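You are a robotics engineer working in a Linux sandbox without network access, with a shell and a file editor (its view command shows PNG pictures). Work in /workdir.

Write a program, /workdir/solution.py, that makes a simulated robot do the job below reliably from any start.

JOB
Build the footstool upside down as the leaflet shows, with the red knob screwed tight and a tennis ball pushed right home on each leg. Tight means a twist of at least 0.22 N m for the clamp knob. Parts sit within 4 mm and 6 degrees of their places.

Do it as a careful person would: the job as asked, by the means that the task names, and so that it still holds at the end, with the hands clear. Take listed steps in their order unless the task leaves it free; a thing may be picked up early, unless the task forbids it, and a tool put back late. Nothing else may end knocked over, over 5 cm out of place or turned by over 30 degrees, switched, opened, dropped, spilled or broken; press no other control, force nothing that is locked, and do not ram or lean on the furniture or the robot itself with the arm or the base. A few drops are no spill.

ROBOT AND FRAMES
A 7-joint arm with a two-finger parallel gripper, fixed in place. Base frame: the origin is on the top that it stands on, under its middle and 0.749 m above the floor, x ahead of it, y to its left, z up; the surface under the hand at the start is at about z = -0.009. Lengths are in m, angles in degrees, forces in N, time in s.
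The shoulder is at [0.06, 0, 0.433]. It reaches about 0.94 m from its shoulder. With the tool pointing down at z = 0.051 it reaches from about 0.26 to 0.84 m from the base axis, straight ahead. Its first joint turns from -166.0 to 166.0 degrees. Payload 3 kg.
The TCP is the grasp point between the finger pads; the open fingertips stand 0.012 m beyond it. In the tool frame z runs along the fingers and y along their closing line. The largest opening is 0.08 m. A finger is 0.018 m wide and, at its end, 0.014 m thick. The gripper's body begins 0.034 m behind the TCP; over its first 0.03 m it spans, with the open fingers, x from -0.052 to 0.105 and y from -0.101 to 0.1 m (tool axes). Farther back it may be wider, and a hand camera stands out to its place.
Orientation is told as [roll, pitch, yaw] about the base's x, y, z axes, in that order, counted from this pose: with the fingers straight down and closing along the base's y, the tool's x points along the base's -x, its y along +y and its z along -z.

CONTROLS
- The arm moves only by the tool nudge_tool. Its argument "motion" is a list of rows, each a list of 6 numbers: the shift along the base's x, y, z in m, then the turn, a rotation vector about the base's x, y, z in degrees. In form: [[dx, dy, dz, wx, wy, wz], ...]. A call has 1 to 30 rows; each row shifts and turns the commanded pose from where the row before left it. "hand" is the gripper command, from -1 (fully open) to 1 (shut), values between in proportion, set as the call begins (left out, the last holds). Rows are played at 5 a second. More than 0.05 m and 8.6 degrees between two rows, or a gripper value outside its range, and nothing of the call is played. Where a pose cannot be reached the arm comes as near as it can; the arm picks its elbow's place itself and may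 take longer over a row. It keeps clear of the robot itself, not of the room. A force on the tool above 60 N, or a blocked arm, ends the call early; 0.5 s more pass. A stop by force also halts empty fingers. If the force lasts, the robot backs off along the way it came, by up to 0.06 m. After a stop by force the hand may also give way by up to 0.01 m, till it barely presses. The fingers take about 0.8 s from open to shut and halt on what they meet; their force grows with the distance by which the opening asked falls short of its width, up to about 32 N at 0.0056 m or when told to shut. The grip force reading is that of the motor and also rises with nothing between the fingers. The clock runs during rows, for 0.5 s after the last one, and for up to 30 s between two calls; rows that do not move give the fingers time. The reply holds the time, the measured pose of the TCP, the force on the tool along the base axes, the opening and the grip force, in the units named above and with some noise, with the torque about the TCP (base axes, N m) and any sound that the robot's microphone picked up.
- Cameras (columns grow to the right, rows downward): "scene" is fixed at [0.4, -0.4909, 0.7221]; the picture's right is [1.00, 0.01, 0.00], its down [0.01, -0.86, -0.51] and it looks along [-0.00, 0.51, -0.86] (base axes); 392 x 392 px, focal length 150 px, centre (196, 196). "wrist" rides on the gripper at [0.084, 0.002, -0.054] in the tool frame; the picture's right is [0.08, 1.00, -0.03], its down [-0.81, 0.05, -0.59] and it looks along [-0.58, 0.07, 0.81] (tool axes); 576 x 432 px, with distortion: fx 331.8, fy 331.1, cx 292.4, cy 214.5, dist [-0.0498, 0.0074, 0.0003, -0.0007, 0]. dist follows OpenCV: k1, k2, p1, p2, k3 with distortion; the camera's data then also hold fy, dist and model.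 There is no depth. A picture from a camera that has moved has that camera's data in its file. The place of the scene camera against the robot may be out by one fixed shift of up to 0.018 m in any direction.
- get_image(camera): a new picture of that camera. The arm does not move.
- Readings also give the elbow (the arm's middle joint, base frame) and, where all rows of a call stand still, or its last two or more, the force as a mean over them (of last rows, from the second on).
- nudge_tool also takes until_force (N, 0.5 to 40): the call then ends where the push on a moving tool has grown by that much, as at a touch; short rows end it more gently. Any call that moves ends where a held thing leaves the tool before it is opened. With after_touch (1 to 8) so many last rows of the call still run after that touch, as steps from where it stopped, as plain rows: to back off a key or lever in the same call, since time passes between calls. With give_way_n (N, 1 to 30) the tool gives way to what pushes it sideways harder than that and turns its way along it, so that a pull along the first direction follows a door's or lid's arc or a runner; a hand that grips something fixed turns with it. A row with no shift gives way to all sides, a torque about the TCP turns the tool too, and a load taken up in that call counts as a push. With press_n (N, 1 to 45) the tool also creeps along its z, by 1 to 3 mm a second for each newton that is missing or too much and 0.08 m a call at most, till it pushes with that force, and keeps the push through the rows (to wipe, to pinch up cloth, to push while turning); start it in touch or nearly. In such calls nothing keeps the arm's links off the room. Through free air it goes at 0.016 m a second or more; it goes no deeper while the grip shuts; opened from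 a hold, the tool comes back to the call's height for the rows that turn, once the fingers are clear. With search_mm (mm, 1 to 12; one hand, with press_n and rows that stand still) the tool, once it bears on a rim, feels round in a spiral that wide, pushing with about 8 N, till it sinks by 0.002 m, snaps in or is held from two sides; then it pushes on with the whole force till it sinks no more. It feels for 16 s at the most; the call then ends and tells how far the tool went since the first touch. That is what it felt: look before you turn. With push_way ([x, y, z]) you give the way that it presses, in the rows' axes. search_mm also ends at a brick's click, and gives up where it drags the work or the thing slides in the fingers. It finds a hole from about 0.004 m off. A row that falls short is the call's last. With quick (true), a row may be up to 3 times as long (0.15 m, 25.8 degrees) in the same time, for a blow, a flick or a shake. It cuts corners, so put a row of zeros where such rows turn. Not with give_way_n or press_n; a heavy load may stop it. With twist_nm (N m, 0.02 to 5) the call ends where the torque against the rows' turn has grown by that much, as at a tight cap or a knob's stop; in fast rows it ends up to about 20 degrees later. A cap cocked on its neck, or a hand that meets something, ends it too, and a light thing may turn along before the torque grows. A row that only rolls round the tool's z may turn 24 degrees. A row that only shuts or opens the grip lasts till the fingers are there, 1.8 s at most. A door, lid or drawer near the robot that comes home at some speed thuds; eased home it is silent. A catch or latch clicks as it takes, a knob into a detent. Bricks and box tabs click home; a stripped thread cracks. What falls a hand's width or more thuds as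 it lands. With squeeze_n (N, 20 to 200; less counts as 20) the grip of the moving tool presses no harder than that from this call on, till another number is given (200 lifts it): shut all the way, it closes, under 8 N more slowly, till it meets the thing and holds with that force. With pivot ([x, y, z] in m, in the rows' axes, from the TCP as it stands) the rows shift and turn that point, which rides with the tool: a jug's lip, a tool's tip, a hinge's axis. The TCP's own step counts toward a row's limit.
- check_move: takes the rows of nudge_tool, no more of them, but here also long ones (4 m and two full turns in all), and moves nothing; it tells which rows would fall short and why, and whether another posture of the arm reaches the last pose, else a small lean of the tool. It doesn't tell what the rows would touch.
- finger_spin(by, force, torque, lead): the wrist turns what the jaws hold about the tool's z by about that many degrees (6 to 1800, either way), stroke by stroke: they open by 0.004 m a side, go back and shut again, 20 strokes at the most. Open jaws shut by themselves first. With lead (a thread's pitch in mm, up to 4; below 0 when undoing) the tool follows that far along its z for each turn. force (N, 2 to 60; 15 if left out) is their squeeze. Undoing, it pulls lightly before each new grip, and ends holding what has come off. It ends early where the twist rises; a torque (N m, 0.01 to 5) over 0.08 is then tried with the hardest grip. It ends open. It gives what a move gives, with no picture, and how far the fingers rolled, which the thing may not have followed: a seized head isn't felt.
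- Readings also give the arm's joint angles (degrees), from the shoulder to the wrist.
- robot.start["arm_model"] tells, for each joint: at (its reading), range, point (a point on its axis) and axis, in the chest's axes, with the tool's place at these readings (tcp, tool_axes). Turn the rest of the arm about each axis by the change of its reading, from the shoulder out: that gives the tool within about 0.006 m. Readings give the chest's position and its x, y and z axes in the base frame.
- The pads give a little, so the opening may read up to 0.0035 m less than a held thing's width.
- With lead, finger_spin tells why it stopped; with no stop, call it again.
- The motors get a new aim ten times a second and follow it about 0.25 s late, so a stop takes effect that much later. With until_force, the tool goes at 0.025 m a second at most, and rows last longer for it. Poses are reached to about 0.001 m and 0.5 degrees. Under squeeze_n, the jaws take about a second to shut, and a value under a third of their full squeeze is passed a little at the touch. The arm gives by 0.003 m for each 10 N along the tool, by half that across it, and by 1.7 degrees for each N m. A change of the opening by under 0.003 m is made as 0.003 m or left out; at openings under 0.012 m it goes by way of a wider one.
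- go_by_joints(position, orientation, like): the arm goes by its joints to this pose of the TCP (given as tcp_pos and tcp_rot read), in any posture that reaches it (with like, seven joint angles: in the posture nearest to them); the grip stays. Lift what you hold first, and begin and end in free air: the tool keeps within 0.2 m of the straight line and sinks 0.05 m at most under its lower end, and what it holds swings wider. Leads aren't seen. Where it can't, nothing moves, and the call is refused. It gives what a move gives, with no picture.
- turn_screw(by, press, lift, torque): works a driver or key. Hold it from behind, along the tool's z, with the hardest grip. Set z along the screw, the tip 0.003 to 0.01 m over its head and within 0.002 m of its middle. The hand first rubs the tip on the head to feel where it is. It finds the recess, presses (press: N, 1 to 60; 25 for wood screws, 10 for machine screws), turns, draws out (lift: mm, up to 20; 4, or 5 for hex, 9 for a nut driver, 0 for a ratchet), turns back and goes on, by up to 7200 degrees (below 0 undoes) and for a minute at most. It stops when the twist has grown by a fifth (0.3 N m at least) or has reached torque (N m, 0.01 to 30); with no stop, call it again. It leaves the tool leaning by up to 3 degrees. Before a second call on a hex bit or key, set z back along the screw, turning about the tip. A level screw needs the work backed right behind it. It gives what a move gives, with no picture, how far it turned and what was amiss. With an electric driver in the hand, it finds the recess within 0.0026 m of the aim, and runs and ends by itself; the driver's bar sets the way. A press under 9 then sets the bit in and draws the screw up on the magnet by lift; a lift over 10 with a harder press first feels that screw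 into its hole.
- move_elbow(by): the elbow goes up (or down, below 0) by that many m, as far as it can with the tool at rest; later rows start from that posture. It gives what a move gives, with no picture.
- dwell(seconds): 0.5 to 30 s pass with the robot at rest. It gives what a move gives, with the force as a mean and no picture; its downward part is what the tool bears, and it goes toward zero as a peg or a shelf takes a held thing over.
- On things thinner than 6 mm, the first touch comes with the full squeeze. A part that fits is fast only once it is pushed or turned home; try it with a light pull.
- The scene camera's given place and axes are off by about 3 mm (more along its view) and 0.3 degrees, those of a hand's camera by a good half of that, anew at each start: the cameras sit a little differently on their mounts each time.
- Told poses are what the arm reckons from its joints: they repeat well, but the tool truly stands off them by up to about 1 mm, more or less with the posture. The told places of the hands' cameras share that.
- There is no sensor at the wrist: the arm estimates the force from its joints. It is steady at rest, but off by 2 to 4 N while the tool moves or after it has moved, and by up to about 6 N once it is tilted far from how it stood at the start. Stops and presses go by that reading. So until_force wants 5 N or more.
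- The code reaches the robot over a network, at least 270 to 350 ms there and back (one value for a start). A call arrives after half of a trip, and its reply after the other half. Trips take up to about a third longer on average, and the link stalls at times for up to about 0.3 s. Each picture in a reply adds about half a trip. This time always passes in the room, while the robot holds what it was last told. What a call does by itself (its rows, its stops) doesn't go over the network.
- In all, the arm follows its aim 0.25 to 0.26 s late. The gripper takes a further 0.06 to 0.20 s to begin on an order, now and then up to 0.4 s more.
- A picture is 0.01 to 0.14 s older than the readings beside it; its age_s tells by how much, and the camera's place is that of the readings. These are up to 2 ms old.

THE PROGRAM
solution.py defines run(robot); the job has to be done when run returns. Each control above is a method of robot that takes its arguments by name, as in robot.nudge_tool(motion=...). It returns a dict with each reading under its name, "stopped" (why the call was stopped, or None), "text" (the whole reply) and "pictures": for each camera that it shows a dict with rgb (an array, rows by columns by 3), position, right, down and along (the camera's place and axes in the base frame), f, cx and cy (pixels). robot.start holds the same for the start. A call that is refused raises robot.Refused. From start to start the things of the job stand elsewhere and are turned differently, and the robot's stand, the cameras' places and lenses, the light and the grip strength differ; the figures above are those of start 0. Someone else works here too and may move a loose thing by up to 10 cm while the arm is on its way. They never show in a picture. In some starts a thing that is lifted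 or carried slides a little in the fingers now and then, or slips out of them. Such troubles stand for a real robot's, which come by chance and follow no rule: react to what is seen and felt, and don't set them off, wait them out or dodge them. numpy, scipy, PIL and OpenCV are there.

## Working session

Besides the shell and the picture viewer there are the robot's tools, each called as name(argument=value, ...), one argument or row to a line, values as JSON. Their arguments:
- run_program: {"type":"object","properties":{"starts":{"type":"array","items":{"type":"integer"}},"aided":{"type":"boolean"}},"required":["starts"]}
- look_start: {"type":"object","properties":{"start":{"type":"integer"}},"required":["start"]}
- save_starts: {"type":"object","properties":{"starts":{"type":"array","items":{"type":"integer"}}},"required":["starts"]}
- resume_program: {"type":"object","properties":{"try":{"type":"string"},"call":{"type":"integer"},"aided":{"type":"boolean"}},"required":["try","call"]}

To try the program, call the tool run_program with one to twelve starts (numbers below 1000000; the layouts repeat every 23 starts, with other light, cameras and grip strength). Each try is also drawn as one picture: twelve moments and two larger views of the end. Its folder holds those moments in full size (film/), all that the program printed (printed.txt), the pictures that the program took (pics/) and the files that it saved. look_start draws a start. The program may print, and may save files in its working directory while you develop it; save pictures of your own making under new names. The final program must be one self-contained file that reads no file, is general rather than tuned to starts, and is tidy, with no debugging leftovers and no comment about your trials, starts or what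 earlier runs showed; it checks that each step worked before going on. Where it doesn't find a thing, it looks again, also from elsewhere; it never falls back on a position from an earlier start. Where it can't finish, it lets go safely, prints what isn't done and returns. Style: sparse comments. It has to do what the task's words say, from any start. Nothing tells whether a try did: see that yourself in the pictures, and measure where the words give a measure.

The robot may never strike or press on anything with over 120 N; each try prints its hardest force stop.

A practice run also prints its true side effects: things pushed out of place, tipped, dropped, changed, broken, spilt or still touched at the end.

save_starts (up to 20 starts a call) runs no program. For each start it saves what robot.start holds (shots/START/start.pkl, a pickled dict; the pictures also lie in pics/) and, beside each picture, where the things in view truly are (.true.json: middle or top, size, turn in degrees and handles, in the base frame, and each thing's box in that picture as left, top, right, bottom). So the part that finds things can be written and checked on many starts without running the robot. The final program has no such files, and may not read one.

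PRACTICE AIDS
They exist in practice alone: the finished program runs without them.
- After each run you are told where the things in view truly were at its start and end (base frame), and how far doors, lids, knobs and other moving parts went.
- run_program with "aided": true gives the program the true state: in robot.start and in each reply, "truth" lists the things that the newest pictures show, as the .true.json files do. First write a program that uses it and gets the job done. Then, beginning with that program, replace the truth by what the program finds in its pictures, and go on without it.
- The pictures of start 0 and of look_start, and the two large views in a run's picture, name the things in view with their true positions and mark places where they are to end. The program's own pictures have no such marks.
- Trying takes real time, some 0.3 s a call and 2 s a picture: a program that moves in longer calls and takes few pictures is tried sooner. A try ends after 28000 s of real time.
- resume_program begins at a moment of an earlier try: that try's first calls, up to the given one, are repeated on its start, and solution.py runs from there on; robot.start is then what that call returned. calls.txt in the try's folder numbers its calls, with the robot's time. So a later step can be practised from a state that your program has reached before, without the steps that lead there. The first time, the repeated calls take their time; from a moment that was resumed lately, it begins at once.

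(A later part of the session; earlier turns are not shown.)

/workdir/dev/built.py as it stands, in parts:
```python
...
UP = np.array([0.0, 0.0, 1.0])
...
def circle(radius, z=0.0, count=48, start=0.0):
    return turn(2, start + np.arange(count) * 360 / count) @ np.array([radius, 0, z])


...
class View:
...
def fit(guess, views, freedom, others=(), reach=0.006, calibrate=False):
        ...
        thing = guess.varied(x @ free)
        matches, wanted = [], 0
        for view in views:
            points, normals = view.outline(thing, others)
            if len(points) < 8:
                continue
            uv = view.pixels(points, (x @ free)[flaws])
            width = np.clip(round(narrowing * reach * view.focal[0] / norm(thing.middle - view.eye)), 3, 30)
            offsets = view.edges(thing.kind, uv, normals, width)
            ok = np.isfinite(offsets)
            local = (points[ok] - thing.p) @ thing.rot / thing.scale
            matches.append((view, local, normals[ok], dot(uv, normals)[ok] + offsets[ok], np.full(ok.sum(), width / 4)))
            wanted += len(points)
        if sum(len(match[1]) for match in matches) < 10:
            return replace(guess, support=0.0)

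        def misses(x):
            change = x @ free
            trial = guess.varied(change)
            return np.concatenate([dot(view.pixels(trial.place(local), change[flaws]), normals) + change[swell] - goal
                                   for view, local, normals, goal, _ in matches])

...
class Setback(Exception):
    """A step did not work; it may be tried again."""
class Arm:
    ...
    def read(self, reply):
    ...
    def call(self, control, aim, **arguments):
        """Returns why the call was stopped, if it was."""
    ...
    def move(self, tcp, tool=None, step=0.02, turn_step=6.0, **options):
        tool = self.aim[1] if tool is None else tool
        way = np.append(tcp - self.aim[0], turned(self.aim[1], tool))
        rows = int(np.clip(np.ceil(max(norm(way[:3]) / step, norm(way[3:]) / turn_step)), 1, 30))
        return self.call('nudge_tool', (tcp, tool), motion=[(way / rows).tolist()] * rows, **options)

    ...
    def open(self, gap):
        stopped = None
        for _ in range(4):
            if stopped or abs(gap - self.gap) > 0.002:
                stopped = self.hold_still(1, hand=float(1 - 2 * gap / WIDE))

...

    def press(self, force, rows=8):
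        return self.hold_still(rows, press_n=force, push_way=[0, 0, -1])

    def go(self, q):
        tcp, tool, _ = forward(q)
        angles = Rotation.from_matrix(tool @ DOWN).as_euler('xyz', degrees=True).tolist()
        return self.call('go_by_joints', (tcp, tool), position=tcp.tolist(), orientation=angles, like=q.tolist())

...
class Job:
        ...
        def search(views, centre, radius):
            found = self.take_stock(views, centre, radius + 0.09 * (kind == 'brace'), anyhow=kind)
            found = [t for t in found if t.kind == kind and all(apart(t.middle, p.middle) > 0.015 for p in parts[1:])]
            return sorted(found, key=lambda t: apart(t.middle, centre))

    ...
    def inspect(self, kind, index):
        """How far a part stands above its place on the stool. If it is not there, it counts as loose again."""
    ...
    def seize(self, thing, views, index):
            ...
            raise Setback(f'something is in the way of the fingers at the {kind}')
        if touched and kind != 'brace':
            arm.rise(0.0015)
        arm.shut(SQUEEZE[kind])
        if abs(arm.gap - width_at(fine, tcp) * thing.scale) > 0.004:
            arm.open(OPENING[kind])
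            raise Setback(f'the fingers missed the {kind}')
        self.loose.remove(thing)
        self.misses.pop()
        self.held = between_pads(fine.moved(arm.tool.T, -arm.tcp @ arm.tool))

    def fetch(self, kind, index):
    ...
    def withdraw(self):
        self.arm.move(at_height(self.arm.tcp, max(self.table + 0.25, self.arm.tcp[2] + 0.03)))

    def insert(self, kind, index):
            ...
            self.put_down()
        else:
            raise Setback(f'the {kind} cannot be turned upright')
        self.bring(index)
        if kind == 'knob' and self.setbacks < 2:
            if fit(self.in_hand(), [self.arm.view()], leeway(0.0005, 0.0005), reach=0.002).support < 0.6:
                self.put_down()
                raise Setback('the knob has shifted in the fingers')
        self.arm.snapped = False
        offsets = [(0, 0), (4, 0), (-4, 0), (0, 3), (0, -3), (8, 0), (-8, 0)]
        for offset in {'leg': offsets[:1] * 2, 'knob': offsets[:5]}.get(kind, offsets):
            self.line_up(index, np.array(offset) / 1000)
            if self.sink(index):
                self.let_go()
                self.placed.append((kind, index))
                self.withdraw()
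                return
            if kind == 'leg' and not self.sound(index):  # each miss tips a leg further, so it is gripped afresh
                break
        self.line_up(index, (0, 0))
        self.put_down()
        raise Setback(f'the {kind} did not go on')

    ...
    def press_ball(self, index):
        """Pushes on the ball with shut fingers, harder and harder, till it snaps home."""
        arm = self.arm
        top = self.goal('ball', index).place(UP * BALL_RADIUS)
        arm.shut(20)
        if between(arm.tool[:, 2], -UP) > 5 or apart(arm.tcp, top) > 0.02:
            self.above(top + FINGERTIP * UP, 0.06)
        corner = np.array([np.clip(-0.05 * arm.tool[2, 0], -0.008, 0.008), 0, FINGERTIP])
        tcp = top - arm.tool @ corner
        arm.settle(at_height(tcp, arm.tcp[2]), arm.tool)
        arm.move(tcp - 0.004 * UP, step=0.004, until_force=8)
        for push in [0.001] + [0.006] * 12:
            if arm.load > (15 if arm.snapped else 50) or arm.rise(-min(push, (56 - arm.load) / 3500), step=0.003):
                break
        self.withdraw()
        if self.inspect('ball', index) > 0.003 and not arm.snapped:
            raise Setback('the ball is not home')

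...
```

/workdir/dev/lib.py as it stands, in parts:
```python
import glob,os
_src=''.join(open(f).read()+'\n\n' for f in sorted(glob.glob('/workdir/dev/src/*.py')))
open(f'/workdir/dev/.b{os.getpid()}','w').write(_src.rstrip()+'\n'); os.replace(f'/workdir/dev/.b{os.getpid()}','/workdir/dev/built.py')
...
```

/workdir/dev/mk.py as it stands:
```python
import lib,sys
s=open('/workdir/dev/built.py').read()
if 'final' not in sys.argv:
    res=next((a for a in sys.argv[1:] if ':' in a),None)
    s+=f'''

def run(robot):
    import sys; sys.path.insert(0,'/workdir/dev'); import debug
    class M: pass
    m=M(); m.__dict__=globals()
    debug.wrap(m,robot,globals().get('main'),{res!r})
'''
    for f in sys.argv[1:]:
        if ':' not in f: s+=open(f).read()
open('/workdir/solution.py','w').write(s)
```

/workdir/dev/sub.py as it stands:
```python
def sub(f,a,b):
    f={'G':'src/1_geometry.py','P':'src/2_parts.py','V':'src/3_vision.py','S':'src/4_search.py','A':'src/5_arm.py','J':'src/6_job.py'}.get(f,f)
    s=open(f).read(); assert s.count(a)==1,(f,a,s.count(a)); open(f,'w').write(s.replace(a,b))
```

```bash
cd /workdir/dev; python3 - <<'E'
from sub import sub
import glob
print(glob.glob('src/*.py'))
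A=[f for f in glob.glob('src/*.py') if 'def press(self' in open(f).read()][0]
sub(A,'''    def go(self, q):
''','''    def rock(self, radius):
        """Goes once round a small circle, pressing down lightly."""
        path = np.pad(circle(radius, count=8)[[*range(8), 0]], ((1, 1), (0, 3)))
        return self.call('nudge_tool', self.aim, motion=np.diff(path, axis=0).tolist(), press_n=8, push_way=[0, 0, -1])

    def go(self, q):
''')
sub('J','''        self.arm.snapped = False
        offsets =''','''        offsets =''')
sub('J','''        self.misses.pop()
''','''        self.misses.pop()
        arm.snapped = False
''')
sub('J','''        arm.move(tcp - 0.004 * UP, step=0.004, until_force=8)
        for push''','''        arm.move(tcp - 0.004 * UP, step=0.004, until_force=8)
        for _ in range(3):
            if arm.tcp[2] > tcp[2] + 0.008:  # the ball is cocked on the leg
                arm.rock(0.005)
                arm.move(tcp - 0.004 * UP, step=0.004, until_force=8)
        for push''')
sub('J','''        self.withdraw()
        if self.inspect('ball', index) > 0.003 and not arm.snapped:
            raise Setback('the ball is not home')
''','''        bottomed = arm.load > 50 and arm.tcp[2] < tcp[2] + 0.003
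        self.withdraw()
        self.inspect('ball', index)
        if not arm.snapped:
            if not bottomed or self.setbacks < 3:
                raise Setback('the ball has not snapped home')
            print(f'Ball {index + 1} goes no further, though no snap was heard.')
''')
E
cat > x11.py <<'E'


_line_up, _first = Job.line_up, set()
def line_up(self, index, offset):
    if self.held.kind == 'ball' and index not in _first:
        _first.add(index)
        offset = np.array([(3, 0), (-3, 0), (3.8, 0), (-3.8, 0)][index]) / 1000
    return _line_up(self, index, offset)
Job.line_up = line_up
E
python3 mk.py 077_start1064:377 x11.py; python3 -c "import ast;ast.parse(open('/workdir/solution.py').read())"; awk 'length>120' built.py
```

```text
['src/1_geometry.py', 'src/2_parts.py', 'src/4_search.py', 'src/6_job.py', 'src/3_vision.py', 'src/5_arm.py']
```

resume_program(
  try="077_start1064",
  call=377,
  aided=true,
)

```text
start 1064: the program ran to its end; ended at 1124 s after 131 calls; force stops 1, the hardest at 80 N; side effects: none; picture: runs/080_start1064/film.png
truly, at the start (base frame, m): footstool leg middle [0.79, 0.207, 0.073], turned -20.0 degrees; footstool leg middle [0.09, 0.245, 0.073], turned 108.0 degrees; footstool leg middle [0.725, 0.206, 0.073], turned 135.0 degrees; footstool leg middle [0.061, 0.274, 0.073], turned 98.0 degrees; cross brace middle [0.179, 0.341, 0.006], turned -143.0 degrees; tennis ball middle [0.77, 0.285, 0.027], turned 9.0 degrees; tennis ball middle [0.678, 0.284, 0.027], turned 89.0 degrees; tennis ball middle [0.769, 0.378, 0.027], turned -175.0 degrees; tennis ball middle [0.676, 0.376, 0.027], turned 140.0 degrees; clamp knob middle [0.19, 0.207, 0.009], turned -42.0 degrees; footstool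 leaflet middle [0.736, 0.052, 0.119], turned -179.0 degrees; footstool seat middle [0.457, 0.268, 0.059], turned -118.0 degrees; tennis ball tray middle [0.724, 0.298, 0.009], turned -179.0 degrees
truly, at the end (base frame, m): footstool leg middle [0.539, 0.292, 0.091], turned -57.0 degrees; footstool leg middle [0.481, 0.186, 0.091], turned 97.0 degrees; footstool leg middle [0.376, 0.244, 0.091], turned 50.0 degrees; cross brace middle [0.457, 0.268, 0.103], turned 152.0 degrees; tennis ball middle [0.481, 0.186, 0.142], turned -29.0 degrees; tennis ball middle [0.432, 0.35, 0.142], turned 150.0 degrees; tennis ball middle [0.54, 0.292, 0.142], turned -177.0 degrees; tennis ball middle [0.376, 0.244, 0.142], turned -140.0 degrees; clamp knob middle [0.457, 0.268, 0.121], turned -61.0 degrees; footstool seat middle [0.457, 0.268, 0.059], turned -119.0 degrees; tennis ball tray middle [0.724, 0.298, 0.009], turned -179.0 degrees; footstool leaflet middle [0.736, 0.052, 0.119], turned -179.0 degrees
```

```bash
cd /workdir; awk '/ HELD/{p=1} /^STEP/{p=0} p' runs/080_start1064/log.txt | grep -v "view\|SEAT\|go_by" | sed 's/nudge motio=//; s/  */ /g; s/Tz [-0-9.]*//; s/yaw.*//' | cut -c1-150
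```

```text
 HELD ball [432.6 349. 221. ] s1.00 err [-0.4 -0. -1.7] tool [-0.4 -0. 1.7] tilt 0.1/0 
 #394 1x[ -2.7 -0.3 -14.4 0. 0. -0.2] -> t883 [429.5 348.9 208. ] [ 0. 0.1 -169. ] F [ 0.6 -1.3 -0.2]  gap 56.6 
 #395 30x[ 0. 0. -72.7 0. 0. 0. ] until=8 -> t890 [430.8 349.3 142.6] [ 0. 0.1 -169. ] F [3.4 0.4 0.8]  gap 58.0 row 30: 
 LETGO ball [430.6 349.3 140.8] s1.00 err [-0.4 0.3 -0.9] tool [-0.4 -0.3 0.9] tilt 0.1/0 
 #396 1x[0. 0. 0. 0. 0. 0.] hand=-1.0 -> t892 [429.8 349.1 142.5] [ 0. 0.1 -169. ] F [ 0. -0.4 -0.4]  gap 79.9 
 #397 6x[ -1. -0.2 101.6 0. 0. 0. ] -> t894 [428.4 348.3 243.5] [ 0. 0.1 -169. ] F [ 1.2 -0.3 -1.4]  gap 79.9 
 INSPECT ball 0 1.2
 #399 1x[0. 0. 0. 0. 0. 0.] hand=1.0 squee=20 -> t898 [428.4 348.3 243.6] [ 0. 0.1 -169. ] F [ 1.1 -0.5 -1.9]  gap 0.0 
 #400 1x[4.2 0.7 0.1 0. 0. 0. ] -> t900 [432.8 349.4 243.9] [ 0. 0. -169.] F [ 0.6 -1.3 -1.6]  gap 0.0 
 #401 17x[ 0. 0. -64.1 0. 0. 0. ] until=8 -> t904 [433.1 349.5 184.1] [ 0. 0. -169.] F [ 1.2 -1.9 -0.8]  gap 0.0 row 17: 
 #402 1x[ 0. 0. -1. 0. 0. 0.] -> t905 [433.2 349.5 184. ] [ 0. 0.1 -169. ] F [ 1.1 -1.9 0.9]  gap 0.0 
 #403 3x[ 0. 0. -6. 0. 0. 0.] -> t906 [433.6 349.7 183.9] [ 0. 0.2 -169. ] F [-0.8 -5.9 14.6]  gap 0.0 
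 #404 3x[ 0. 0. -6. 0. 0. 0.] -> t908 [433.9 349.9 183.7] [ -0.1 0.3 -169. ] F [-5. -7.6 28. ]  gap 0.0 
 #405 3x[ 0. 0. -6. 0. 0. 0.] -> t909 [434.3 350.1 182.8] [ -0.1 0.4 -169. ] F [ -6.6 -12.9 40.4]  gap 0.0 ['snap'] 
 #406 4x[ 0. 0. 61.4 0. 0. 0. ] -> t911 [432.2 349.2 226.4] [ 0. 0.1 -169. ] F [ 0.8 -2.1 -0.9]  gap 0.0 
 INSPECT ball 0 -1.0
 HELD ball [375. 243.2 221.1] s1.00 err [-0. -0.8 -0.6] tool [ 0.6 -0.4 0.6] tilt 0.1/0 
 #423 1x[ -2.1 -2.3 -14.4 0. 0. -0.3] -> t950 [372.9 240.3 208.3] [ 0.1 0.1 52.5] F [ 0.6 -0.6 -0.4]  gap 56.3 
 #424 30x[ 0. 0. -73.1 0. 0. 0. ] until=8 -> t953 [373.4 241.4 188.5] [ 0.3 -0.3 52.6] F [ 0.2 -0.8 -0.8]  gap 57.1 row 12: 
 #425 8x[0. 0. 0. 0. 0. 0.] press=12 -> t956 [373.5 242.2 175. ] [ 0. 0.1 52.6] F [1.3 1.7 8.5]  gap 57.6 
 LETGO ball [373.7 242.4 173.3] s1.00 err [-0.3 -0.6 -0.4] tool [ 0.7 -0.1 0.4] tilt 0.1/3 
 #426 1x[0. 0. 0. 0. 0. 0.] hand=-1.0 -> t958 [373.4 242.2 174.5] [-0.1 0.2 52.6] F [ 0.8 -0.2 0. ]  gap 79.6 
 #427 4x[-0.1 0. 69.2 0. 0. 0. ] -> t959 [372.4 240.7 240.6] [-0.1 0.1 52.6] F [ 1.7 -1.8 -0.6]  gap 79.6 
 INSPECT ball 1 -0.3
 #429 1x[0. 0. 0. 0. 0. 0.] hand=1.0 squee=20 -> t964 [372.6 240.6 240.2] [-0.1 0.1 52.5] F [ 1.6 -2. -0.7]  gap 0.0 
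 #430 1x[ 2.3 2.7 -0.4 0. -0. -0.1] -> t965 [375.3 243.3 240.2] [-0.1 0.2 52.5] F [ 1. -0.8 -1.1]  gap 0.0 
 #431 16x[ 0. 0. -60.7 0. 0. 0. ] until=8 -> t969 [375.1 243.7 184.1] [-0.1 0.2 52.5] F [ 1.4 -0.1 0.4]  gap 0.0 row 16: 
 #432 1x[ 0. 0. -1. 0. 0. 0.] -> t970 [375.2 243.8 184.1] [-0.1 0.1 52.5] F [ 0.8 -0.7 3.1]  gap 0.0 
 #433 3x[ 0. 0. -6. 0. 0. 0.] -> t972 [375.6 244.1 183.8] [-0.1 0. 52.5] F [-3.2 -3.7 19. ]  gap 0.0 
 #434 3x[ 0. 0. -6. 0. 0. 0.] -> t973 [376.4 244.8 183.8] [-0.1 -0.3 52.5] F [-3.9 -4.3 33.6]  gap 0.0 
 #435 3x[ 0. 0. -6. 0. 0. 0.] -> t975 [376.8 244.9 182.7] [-0.1 -0.4 52.5] F [-6.5 -7.9 46.2]  gap 0.0 ['snap'] 
 #436 4x[ 0. 0. 61.5 0. 0. 0. ] -> t976 [374.8 243.6 226.5] [-0.1 0.1 52.5] F [1.5 0.4 0.1]  gap 0.0 
 INSPECT ball 1 -0.4
 HELD ball [480.2 186.6 220.5] s1.00 err [-0.8 0.6 -1.2] tool [-0.4 0.9 1.2] tilt 0.1/0 
 #452 1x[ 0.7 3.5 -14.4 0. 0. 0.3] -> t1013 [480.8 188.9 208. ] [ 0. -0.1 73.7] F [ 1.2 -1.4 -1.4]  gap 55.9 
 #453 30x[ 0. 0. -73.1 0. 0. 0. ] until=8 -> t1016 [481.5 188.9 187. ] [ 0. -0.2 73.7] F [ 0.8 0.2 -1.3]  gap 57.0 row 11: 
 #454 8x[0. 0. 0. 0. 0. 0.] press=12 -> t1019 [481.6 188.3 181.1] [ 0. -0.4 73.6] F [-3.2 -4.9 10.4]  gap 57.3 
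 LETGO ball [481.6 188.4 179.7] s1.00 err [-0.4 0.4 -1. ] tool [-0.3 0.5 1. ] tilt 0.3/6 
 #455 1x[0. 0. 0. 0. 0. 0.] hand=-1.0 -> t1021 [481.5 188.1 180.9] [ 0.1 -0.6 73.6] F [ 0.2 -0.7 -0.2]  gap 80.1 
 #456 4x[-0.1 -0.2 63.1 0. 0. 0. ] -> t1022 [480.8 189. 240.5] [-0.1 -0.1 73.5] F [ 1.3 -0.8 -0.1]  gap 80.1 
 INSPECT ball 2 0.3
 #458 1x[0. 0. 0. 0. 0. 0.] hand=1.0 squee=20 -> t1027 [480.7 189.1 240.3] [-0.1 -0.1 73.6] F [ 1.5 -0.9 -0.2]  gap 0.0 
 #459 1x[-0.3 -3. -0.2 0. -0. 0.1] -> t1028 [480.5 186.4 240. ] [-0.1 -0.1 73.6] F [ 0.9 -0.9 0.1]  gap 0.0 
 #460 16x[ 0. 0. -60.8 0. 0. 0. ] until=8 -> t1032 [481.5 186.2 184.1] [-0.1 -0.1 73.6] F [ 1. -1.1 0. ]  gap 0.0 row 16: 
 #461 1x[ 0. 0. -1. 0. 0. 0.] -> t1033 [480.9 185.8 184.1] [-0.1 -0.1 73.5] F [ 2.2 -0.9 1.8]  gap 0.0 
 #462 3x[ 0. 0. -6. 0. 0. 0.] -> t1035 [481.3 185.9 183.9] [-0.2 -0.2 73.5] F [-1.5 -3.2 16.6]  gap 0.0 
 #463 3x[ 0. 0. -6. 0. 0. 0.] -> t1036 [481.7 186.2 183.9] [-0.1 -0.3 73.5] F [-6.7 -5.9 32.3]  gap 0.0 
 #464 3x[ 0. 0. -6. 0. 0. 0.] -> t1038 [481.8 186.1 182.9] [-0.1 -0.3 73.6] F [-11.8 -8.2 45.5]  gap 0.0 ['snap'] 
 #465 4x[ 0. 0. 61.3 0. 0. 0. ] -> t1039 [480.7 186.2 225.8] [-0.1 -0.1 73.6] F [ 0.8 -0.2 -1.1]  gap 0.0 
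 INSPECT ball 2 -0.9
 HELD ball [538.4 292.3 221.2] s0.98 err [ 0.4 0.3 -0.5] tool [ 0.4 -0.1 0.6] tilt 0.2/0 
 #482 1x[ 3.6 2. -14.4 0. 0. -0.1] -> t1076 [541.4 293.4 207.9] [ 0.2 9.7 -150.5] F [ 0.8 -1.4 -0.1]  gap 57.0 
 #483 29x[ 0. 0. -72.5 0. 0. 0. ] until=8 -> t1079 [541.6 294.6 187.3] [ 0.2 9.7 -150.5] F [ 0.9 -0.1 -0.2]  gap 58.1 row 11: 
 #484 8x[0. 0. 0. 0. 0. 0.] press=12 -> t1081 [541.2 294.1 183.7] [ -0.2 10.2 -150.7] F [-2.2 0.6 10.3]  gap 58.5 
 LETGO ball [541.6 294.3 181.8] s0.98 err [-0.4 0.3 -0.9] tool [-0.4 -0.5 0.8] tilt 0.4/11 
 #485 1x[0. 0. 0. 0. 0. 0.] hand=-1.0 -> t1083 [541.1 293.9 183.7] [ -0.2 10.3 -150.8] F [ 1.6 -0.1 -0.1]  gap 79.6 
 #486 4x[-0.1 -0.2 60.5 0. 0. 0. ] -> t1085 [541.4 293.6 238.8] [ 0.2 10.1 -150.7] F [ 1.1 0.2 -0.1]  gap 79.6 
 INSPECT ball 3 40.5
 #494 1x[0. 0. 0. 0. 0. 0.] hand=1.0 squee=20 -> t1103 [502.7 361.7 351.6] [ 0.1 -10. -59.9] F [-0.3 -1.3 -0.4]  gap 0.0 
 #496 1x[ 0.1 -0. -0.2 -0.1 0. 0. ] -> t1106 [538.2 291.3 243.7] [ -0.1 -0.1 -58.5] F [ 1. -0.9 -1.4]  gap 0.0 
 #497 16x[ 0. 0. -63.8 0. 0. 0. ] until=8 -> t1109 [538.5 291.5 225. ] [ -0.1 -0.1 -58.5] F [ 0.1 -0.9 0.7]  gap 0.0 row 7: 
 #498 10x[0. 0. 0. 0. 0. 0.] press=8 -> t1111 [538. 292. 205.7] [ -0.1 -0.1 -58.5] F [ 0.7 -0.8 -1.1]  gap 0.0 
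 #499 7x[ 0.3 -0.3 -26.2 0. 0. 0. ] until=8 -> t1114 [538.7 292.1 184.1] [ -0.1 -0.1 -58.5] F [ 1. -1.4 0.2]  gap 0.0 row 7: 
 #500 1x[ 0. 0. -1. 0. 0. 0.] -> t1115 [538.6 292.1 184. ] [ -0.1 -0.1 -58.5] F [ 0.4 -1.7 1.7]  gap 0.0 
 #501 3x[ 0. 0. -6. 0. 0. 0.] -> t1116 [538.8 292.2 183.9] [ -0.1 -0.1 -58.5] F [-4.4 -4.7 15. ]  gap 0.0 
 #502 3x[ 0. 0. -6. 0. 0. 0.] -> t1118 [539.1 292.3 183.8] [ 0.2 -0.1 -58.5] F [-6.5 -5.1 27.1]  gap 0.0 
 #503 3x[ 0. 0. -6. 0. 0. 0.] -> t1119 [540.7 293.1 183.8] [ 0.3 -0.1 -58.5] F [-8.9 -7. 38.4]  gap 0.0 
 #504 2x[ 0. 0. -5. 0. 0. 0.] -> t1120 [541. 293.4 182.7] [ 0.4 -0.1 -58.5] F [-9.7 -9.4 46.8]  gap 0.0 ['snap'] 
 #505 4x[ 0. 0. 61.5 0. 0. 0. ] -> t1122 [537.6 291.4 221.5] [ -0.1 -0.1 -58.5] F [ 0. 0.6 -0.1]  gap 0.0 
 INSPECT ball 3 -0.9
 #507 2x[ 0. 0. 30. 0. 0. 0.] -> t1124 [538.3 291.3 251.9] [ -0.1 -0.1 -58.5] F [ 0.4 -1.3 -1. ]  gap 0.0 
PRINT The footstool is built.
END [('leg', 0), ('leg', 1), ('leg', 2), ('leg', 3), ('brace', 0), ('knob', 0), ('ball', 0), ('ball', 1), ('ball', 2), ('ball', 3)]
```

```bash
cd /workdir/dev; sed -i 's/\[(3, 0), (-3, 0), (3.8, 0), (-3.8, 0)\]/[(4.2, 0), (-3.8, 0), (-4.2, 0), (2.5, 3)]/' x11.py; python3 mk.py 064_start313:334 x11.py; cd ..; python3 - <<'E'
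import glob,re,collections,numpy as np
S=collections.Counter(); free=[]; 
for f in sorted(glob.glob('runs/0[4-7]*/log.txt')):
    step=None
    for l in open(f):
        if l.startswith('STEP'): step=l.split()[1]
        m=re.search(r"\['([a-z ,]{3,30})'\]",l)
        if m: S[step,m[1]]+=1
        if l.startswith('TIGHT') and '[' in l:
            tw=eval(l[l.index('['):])
            if len(tw)>2 and max(tw)<.2: free+=tw
            if int(f[5:8])>=62: print(f[5:-8],tw)
print(S); print('free strokes',len(free),np.mean(free),np.std(free),np.max(free))
E
```

```text
062_start38 [-0.03, 0.01, 0.04]
062_start38 [0.07, 0.36, 0.5]
063_start38 [0.06, -0.01, 0.05]
063_start38 [0.36, 0.45]
064_start300 [0.13, 0.39, 0.44]
064_start305 [0.01, 0.24, 0.38, 0.24, 0.52]
064_start307 [-0.05, -0.09, -0.02]
064_start307 [-0.01, -0.0, 0.05]
064_start307 [0.17, 0.35, 0.44]
064_start308 [0.25, 0.39, 0.54]
064_start309 [0.13, 0.37, 0.46]
064_start313 [0.24, 0.41, 0.73]
064_start319 [0.24, 0.33, 0.76]
064_start38 [0.31, 0.5, 0.34]
064_start44 [0.23, 0.41, 0.75]
066_start1002 [0.35, 0.3, 0.16, 0.24, 0.26, 0.23, 0.26]
066_start1002 [0.4, 0.33]
066_start1003 [0.22, 0.54, 0.63]
069_start1002 [0.07, 0.05, 0.02]
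069_start1002 [0.42, 0.34]
070_start319 [0.13, 0.68, 0.67]
077_start1041 [0.16, 0.34, 0.64]
077_start1049 [0.49, 0.41]
077_start1064 [0.17, 0.47, 0.48]
Counter({('ball', 'snap'): 173, ('leg', 'thud'): 9, ('brace', 'thud'): 5, ('ball', 'thud'): 3, ('knob', 'thud'): 3, (None, 'snap'): 2})
free strokes 30 0.015000000000000001 0.03757215280851853 0.07
```

resume_program(
  try="064_start313",
  call=334,
  aided=true,
)

```text
start 313: the program ran to its end; ended at 1114 s after 164 calls; force stops 0; side effects: none; picture: runs/081_start313/film.png
truly, at the start (base frame, m): footstool leg middle [0.632, 0.093, 0.08], turned 123.0 degrees; footstool leg middle [0.15, -0.436, 0.08], turned 108.0 degrees; footstool leg middle [0.587, 0.044, 0.08], turned 148.0 degrees; footstool leg middle [0.093, -0.472, 0.08], turned 150.0 degrees; cross brace middle [0.085, -0.319, 0.011], turned -62.0 degrees; tennis ball middle [0.56, 0.134, 0.033], turned -111.0 degrees; tennis ball middle [0.494, 0.064, 0.033], turned 167.0 degrees; tennis ball middle [0.489, 0.199, 0.033], turned -56.0 degrees; tennis ball middle [0.424, 0.129, 0.033], turned -141.0 degrees; clamp knob middle [0.221, -0.395, 0.014], turned -47.0 degrees; tennis ball tray middle [0.516, 0.109, 0.013], turned -133.0 degrees
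truly, at the end (base frame, m): footstool leg middle [0.431, -0.178, 0.099], turned 83.0 degrees; footstool leg middle [0.372, -0.069, 0.099], turned -124.0 degrees; footstool leg middle [0.323, -0.238, 0.099], turned 99.0 degrees; footstool leg middle [0.262, -0.129, 0.099], turned 179.0 degrees; cross brace middle [0.347, -0.153, 0.111], turned 29.0 degrees; tennis ball middle [0.431, -0.178, 0.152], turned -126.0 degrees; tennis ball middle [0.262, -0.129, 0.152], turned 96.0 degrees; tennis ball middle [0.323, -0.239, 0.152], turned 10.0 degrees; tennis ball middle [0.372, -0.069, 0.152], turned -140.0 degrees; clamp knob middle [0.347, -0.154, 0.13], turned -141.0 degrees; footstool seat middle [0.347, -0.154, 0.065], turned -151.0 degrees; footstool leaflet middle [0.7, -0.062, 0.132], turned -136.0 degrees; tennis ball tray middle [0.516, 0.109, 0.013], turned -133.0 degrees
```

```bash
cd /workdir; awk '/ HELD/{p=1} /^STEP/{p=0} p' runs/081_start313/log.txt | grep "LETGO\|INSPECT\|press=\|snap\|PRINT\|STUCK\|until" | sed 's/nudge motio=//; s/  */ /g; s/Tz [-0-9.]*//; s/yaw.*//' | cut -c1-140
```

```text
 #350 30x[ 0. 0. -75.3 0. 0. 0. ] until=8 -> t789 [367.6 -69.2 194.9] [ 0. 0.1 -176.6] F [-0.4 -0.3 0.9]  gap 60.7 row 13: 
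 LETGO ball [367.4 -69.2 193.3] s1.00 err [ 0.4 -0.2 -0.4] tool [0.4 0.2 0.4] tilt 0.2/8 
 INSPECT ball 0 41.2
 #364 16x[ 0. 0. -63.7 0. 0. 0. ] until=8 -> t818 [371.3 -68.8 236.3] [ 0. -0.1 -46. ] F [ 0. -0.5 -0.5]  gap 0.0 row 6: 
 #365 10x[0. 0. 0. 0. 0. 0.] press=8 -> t821 [370.6 -68.7 211.4] [ 0.1 -0.1 -46. ] F [ 0.1 -0.6 1.4]  gap 0.0 
 #366 6x[ 0.2 -0.3 -20.3 0. 0. 0. ] until=8 -> t823 [370.8 -68.7 195. ] [ 0. -0.1 -46. ] F [-0.3 -0.6 1.8]  gap 0.0 row 6: 
 #369 3x[ 0. 0. -6. 0. 0. 0.] -> t827 [371.9 -68.6 193.7] [ 0.2 -0.4 -46. ] F [-8.5 0.6 38. ]  gap 0.0 ['snap'] 
 INSPECT ball 0 -1.0
 #390 30x[ 0. 0. -75.6 0. 0. 0. ] until=8 -> t876 [ 259.2 -127.9 200.2] [ 0.2 19.8 -32.8] F [-0.9 -0.6 -0.6]  gap 60.0 row 11: 
 #391 8x[0. 0. 0. 0. 0. 0.] press=12 -> t878 [ 259.5 -127.6 195.4] [ 0.1 19.8 -32.9] F [-2.3 -3.7 10.4]  gap 60.4 
 LETGO ball [ 258.8 -127.2 193. ] s1.00 err [-0.2 -0.1 0.3] tool [ 0.2 -0.2 -0.2] tilt 0.3/8 
 INSPECT ball 1 40.6
 #404 16x[ 0. 0. -62.1 0. 0. 0. ] until=8 -> t908 [ 258.6 -127.6 237. ] [ 0.2 -20.2 148.6] F [-1.7 -1.2 -0.4]  gap 0.0 row 7: 
 #405 10x[0. 0. 0. 0. 0. 0.] press=8 -> t911 [ 258.6 -127.2 214.4] [ 0.2 -20.1 148.6] F [-0.1 -0.9 -0.3]  gap 0.0 
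 #406 6x[ -0.1 0.1 -21.2 0. 0. 0. ] until=8 -> t913 [ 258.7 -127.4 197.4] [ 0.2 -20.2 148.6] F [ 0.1 -0.4 0.6]  gap 0.0 row 6: 
 #409 3x[ 0. 0. -6. 0. 0. 0.] -> t917 [ 258.8 -127.7 196.3] [ 0.1 -20. 148.7] F [-9. 7.1 43.4]  gap 0.0 ['snap'] 
 INSPECT ball 1 -1.3
 #434 30x[ 0. 0. -75.5 0. 0. 0. ] until=8 -> t974 [ 319.6 -240.7 199.4] [-0.1 0. 58.7] F [-0.3 -0.6 -1.3]  gap 58.7 row 11: 
 #435 8x[0. 0. 0. 0. 0. 0.] press=12 -> t976 [ 319.4 -241.4 195.5] [ 0. 0.1 58.8] F [-3.6 2.3 12.7]  gap 60.1 
 LETGO ball [ 319.2 -241.7 193.9] s0.99 err [ 0.2 -0.7 0.2] tool [ 0.5 -0.6 -0.2] tilt 0.2/10 
 INSPECT ball 2 42.0
 #448 17x[ 0. 0. -64.5 0. 0. 0. ] until=8 -> t1010 [ 321.6 -238.7 237.4] [ -0.2 0. 149. ] F [-0.5 0.4 -0.4]  gap 0.0 row 7: 
 #449 10x[0. 0. 0. 0. 0. 0.] press=8 -> t1012 [ 320.9 -238.4 213.4] [ -0.2 0. 149. ] F [-0.2 -0.9 -0.7]  gap 0.0 
 #450 6x[ 0.3 0.2 -22.3 0. 0. 0. ] until=8 -> t1015 [ 322.1 -238.8 195. ] [ -0.2 0. 149. ] F [-0.3 -0.2 0.4]  gap 0.0 row 6: 
 #454 2x[ 0. 0. -5.6 0. 0. 0. ] -> t1020 [ 323. -239.4 193.6] [ -0.1 0.5 149. ] F [-7.9 6.6 50.5]  gap 0.0 ['snap'] 
 INSPECT ball 2 -1.9
 #474 30x[ 0. 0. -74.8 0. 0. 0. ] until=8 -> t1066 [ 434.9 -176.6 199.9] [ -0.1 0.1 -11. ] F [-1. -1.3 -0.4]  gap 59.8 row 11: 
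 #475 8x[0. 0. 0. 0. 0. 0.] press=12 -> t1068 [ 434.4 -177.6 194.1] [ 0.2 -0.4 -11.1] F [-3.1 -2.8 12.4]  gap 60.1 
 LETGO ball [ 433.9 -177.5 192.9] s1.00 err [-0.1 -0.5 -0.8] tool [ 0. -0.5 0.8] tilt 0.5/8 
 INSPECT ball 3 41.1
 #488 16x[ 0. 0. -64. 0. 0. 0.] until=8 -> t1100 [ 431.1 -178.8 236.9] [ -0.2 0.1 -121. ] F [-1.4 0.1 0.3]  gap 0.0 row 7: 
 #489 10x[0. 0. 0. 0. 0. 0.] press=8 -> t1102 [ 430.6 -178.2 216. ] [ -0.2 0.1 -121. ] F [-0.4 -1.2 -1. ]  gap 0.0 
 #490 7x[ 0.1 0.1 -24.9 0. 0. 0. ] until=8 -> t1105 [ 430.7 -178.5 194.7] [ -0.2 0.1 -121. ] F [-1.3 -1.4 0.8]  gap 0.0 row 7: 
 #494 3x[ 0. 0. -6. 0. 0. 0.] -> t1110 [ 431.3 -178.8 193.4] [ 0.1 0.1 -121. ] F [-14.6 3. 48.4]  gap 0.0 ['snap'] 
 INSPECT ball 3 -1.5
PRINT The footstool is built.
```

```bash
cd /workdir/dev; python3 mk.py final; cd ..; cp solution.py tmp/final_082.py; cp -r dev/src tmp/src_082; diff tmp/final_079.py solution.py; awk 'length>120' solution.py; grep -n "open(\|import " solution.py | grep -v "arm.open\|def open"; df -h /workdir | tail -1
```

```text
830a831,835
>     def rock(self, radius):
>         """Goes once round a small circle, pressing down lightly."""
>         path = np.pad(circle(radius, count=8)[[*range(8), 0]], ((1, 1), (0, 3)))
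>         return self.call('nudge_tool', self.aim, motion=np.diff(path, axis=0).tolist(), press_n=8, push_way=[0, 0, -1])
> 
1269a1275
>         arm.snapped = False
1400d1405
<         self.arm.snapped = False
1498a1504,1507
>         for _ in range(3):
>             if arm.tcp[2] > tcp[2] + 0.008:  # the ball is cocked on the leg
>                 arm.rock(0.005)
>                 arm.move(tcp - 0.004 * UP, step=0.004, until_force=8)
1501a1511
>         bottomed = arm.load > 50 and arm.tcp[2] < tcp[2] + 0.003
1503,1504c1513,1517
<         if self.inspect('ball', index) > 0.003 and not arm.snapped:
<             raise Setback('the ball is not home')
---
>         self.inspect('ball', index)
>         if not arm.snapped:
>             if not bottomed or self.setbacks < 3:
>                 raise Setback('the ball has not snapped home')
>             print(f'Ball {index + 1} goes no further, though no snap was heard.')
2:from contextlib import suppress
3:from dataclasses import dataclass, field, replace
4:from functools import cached_property
5:from itertools import product
7:import cv2
8:import numpy as np
9:from scipy.linalg import block_diag
10:from scipy.spatial.transform import Rotation
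/dev/vda        252G  8.2G   73G  11% /
```

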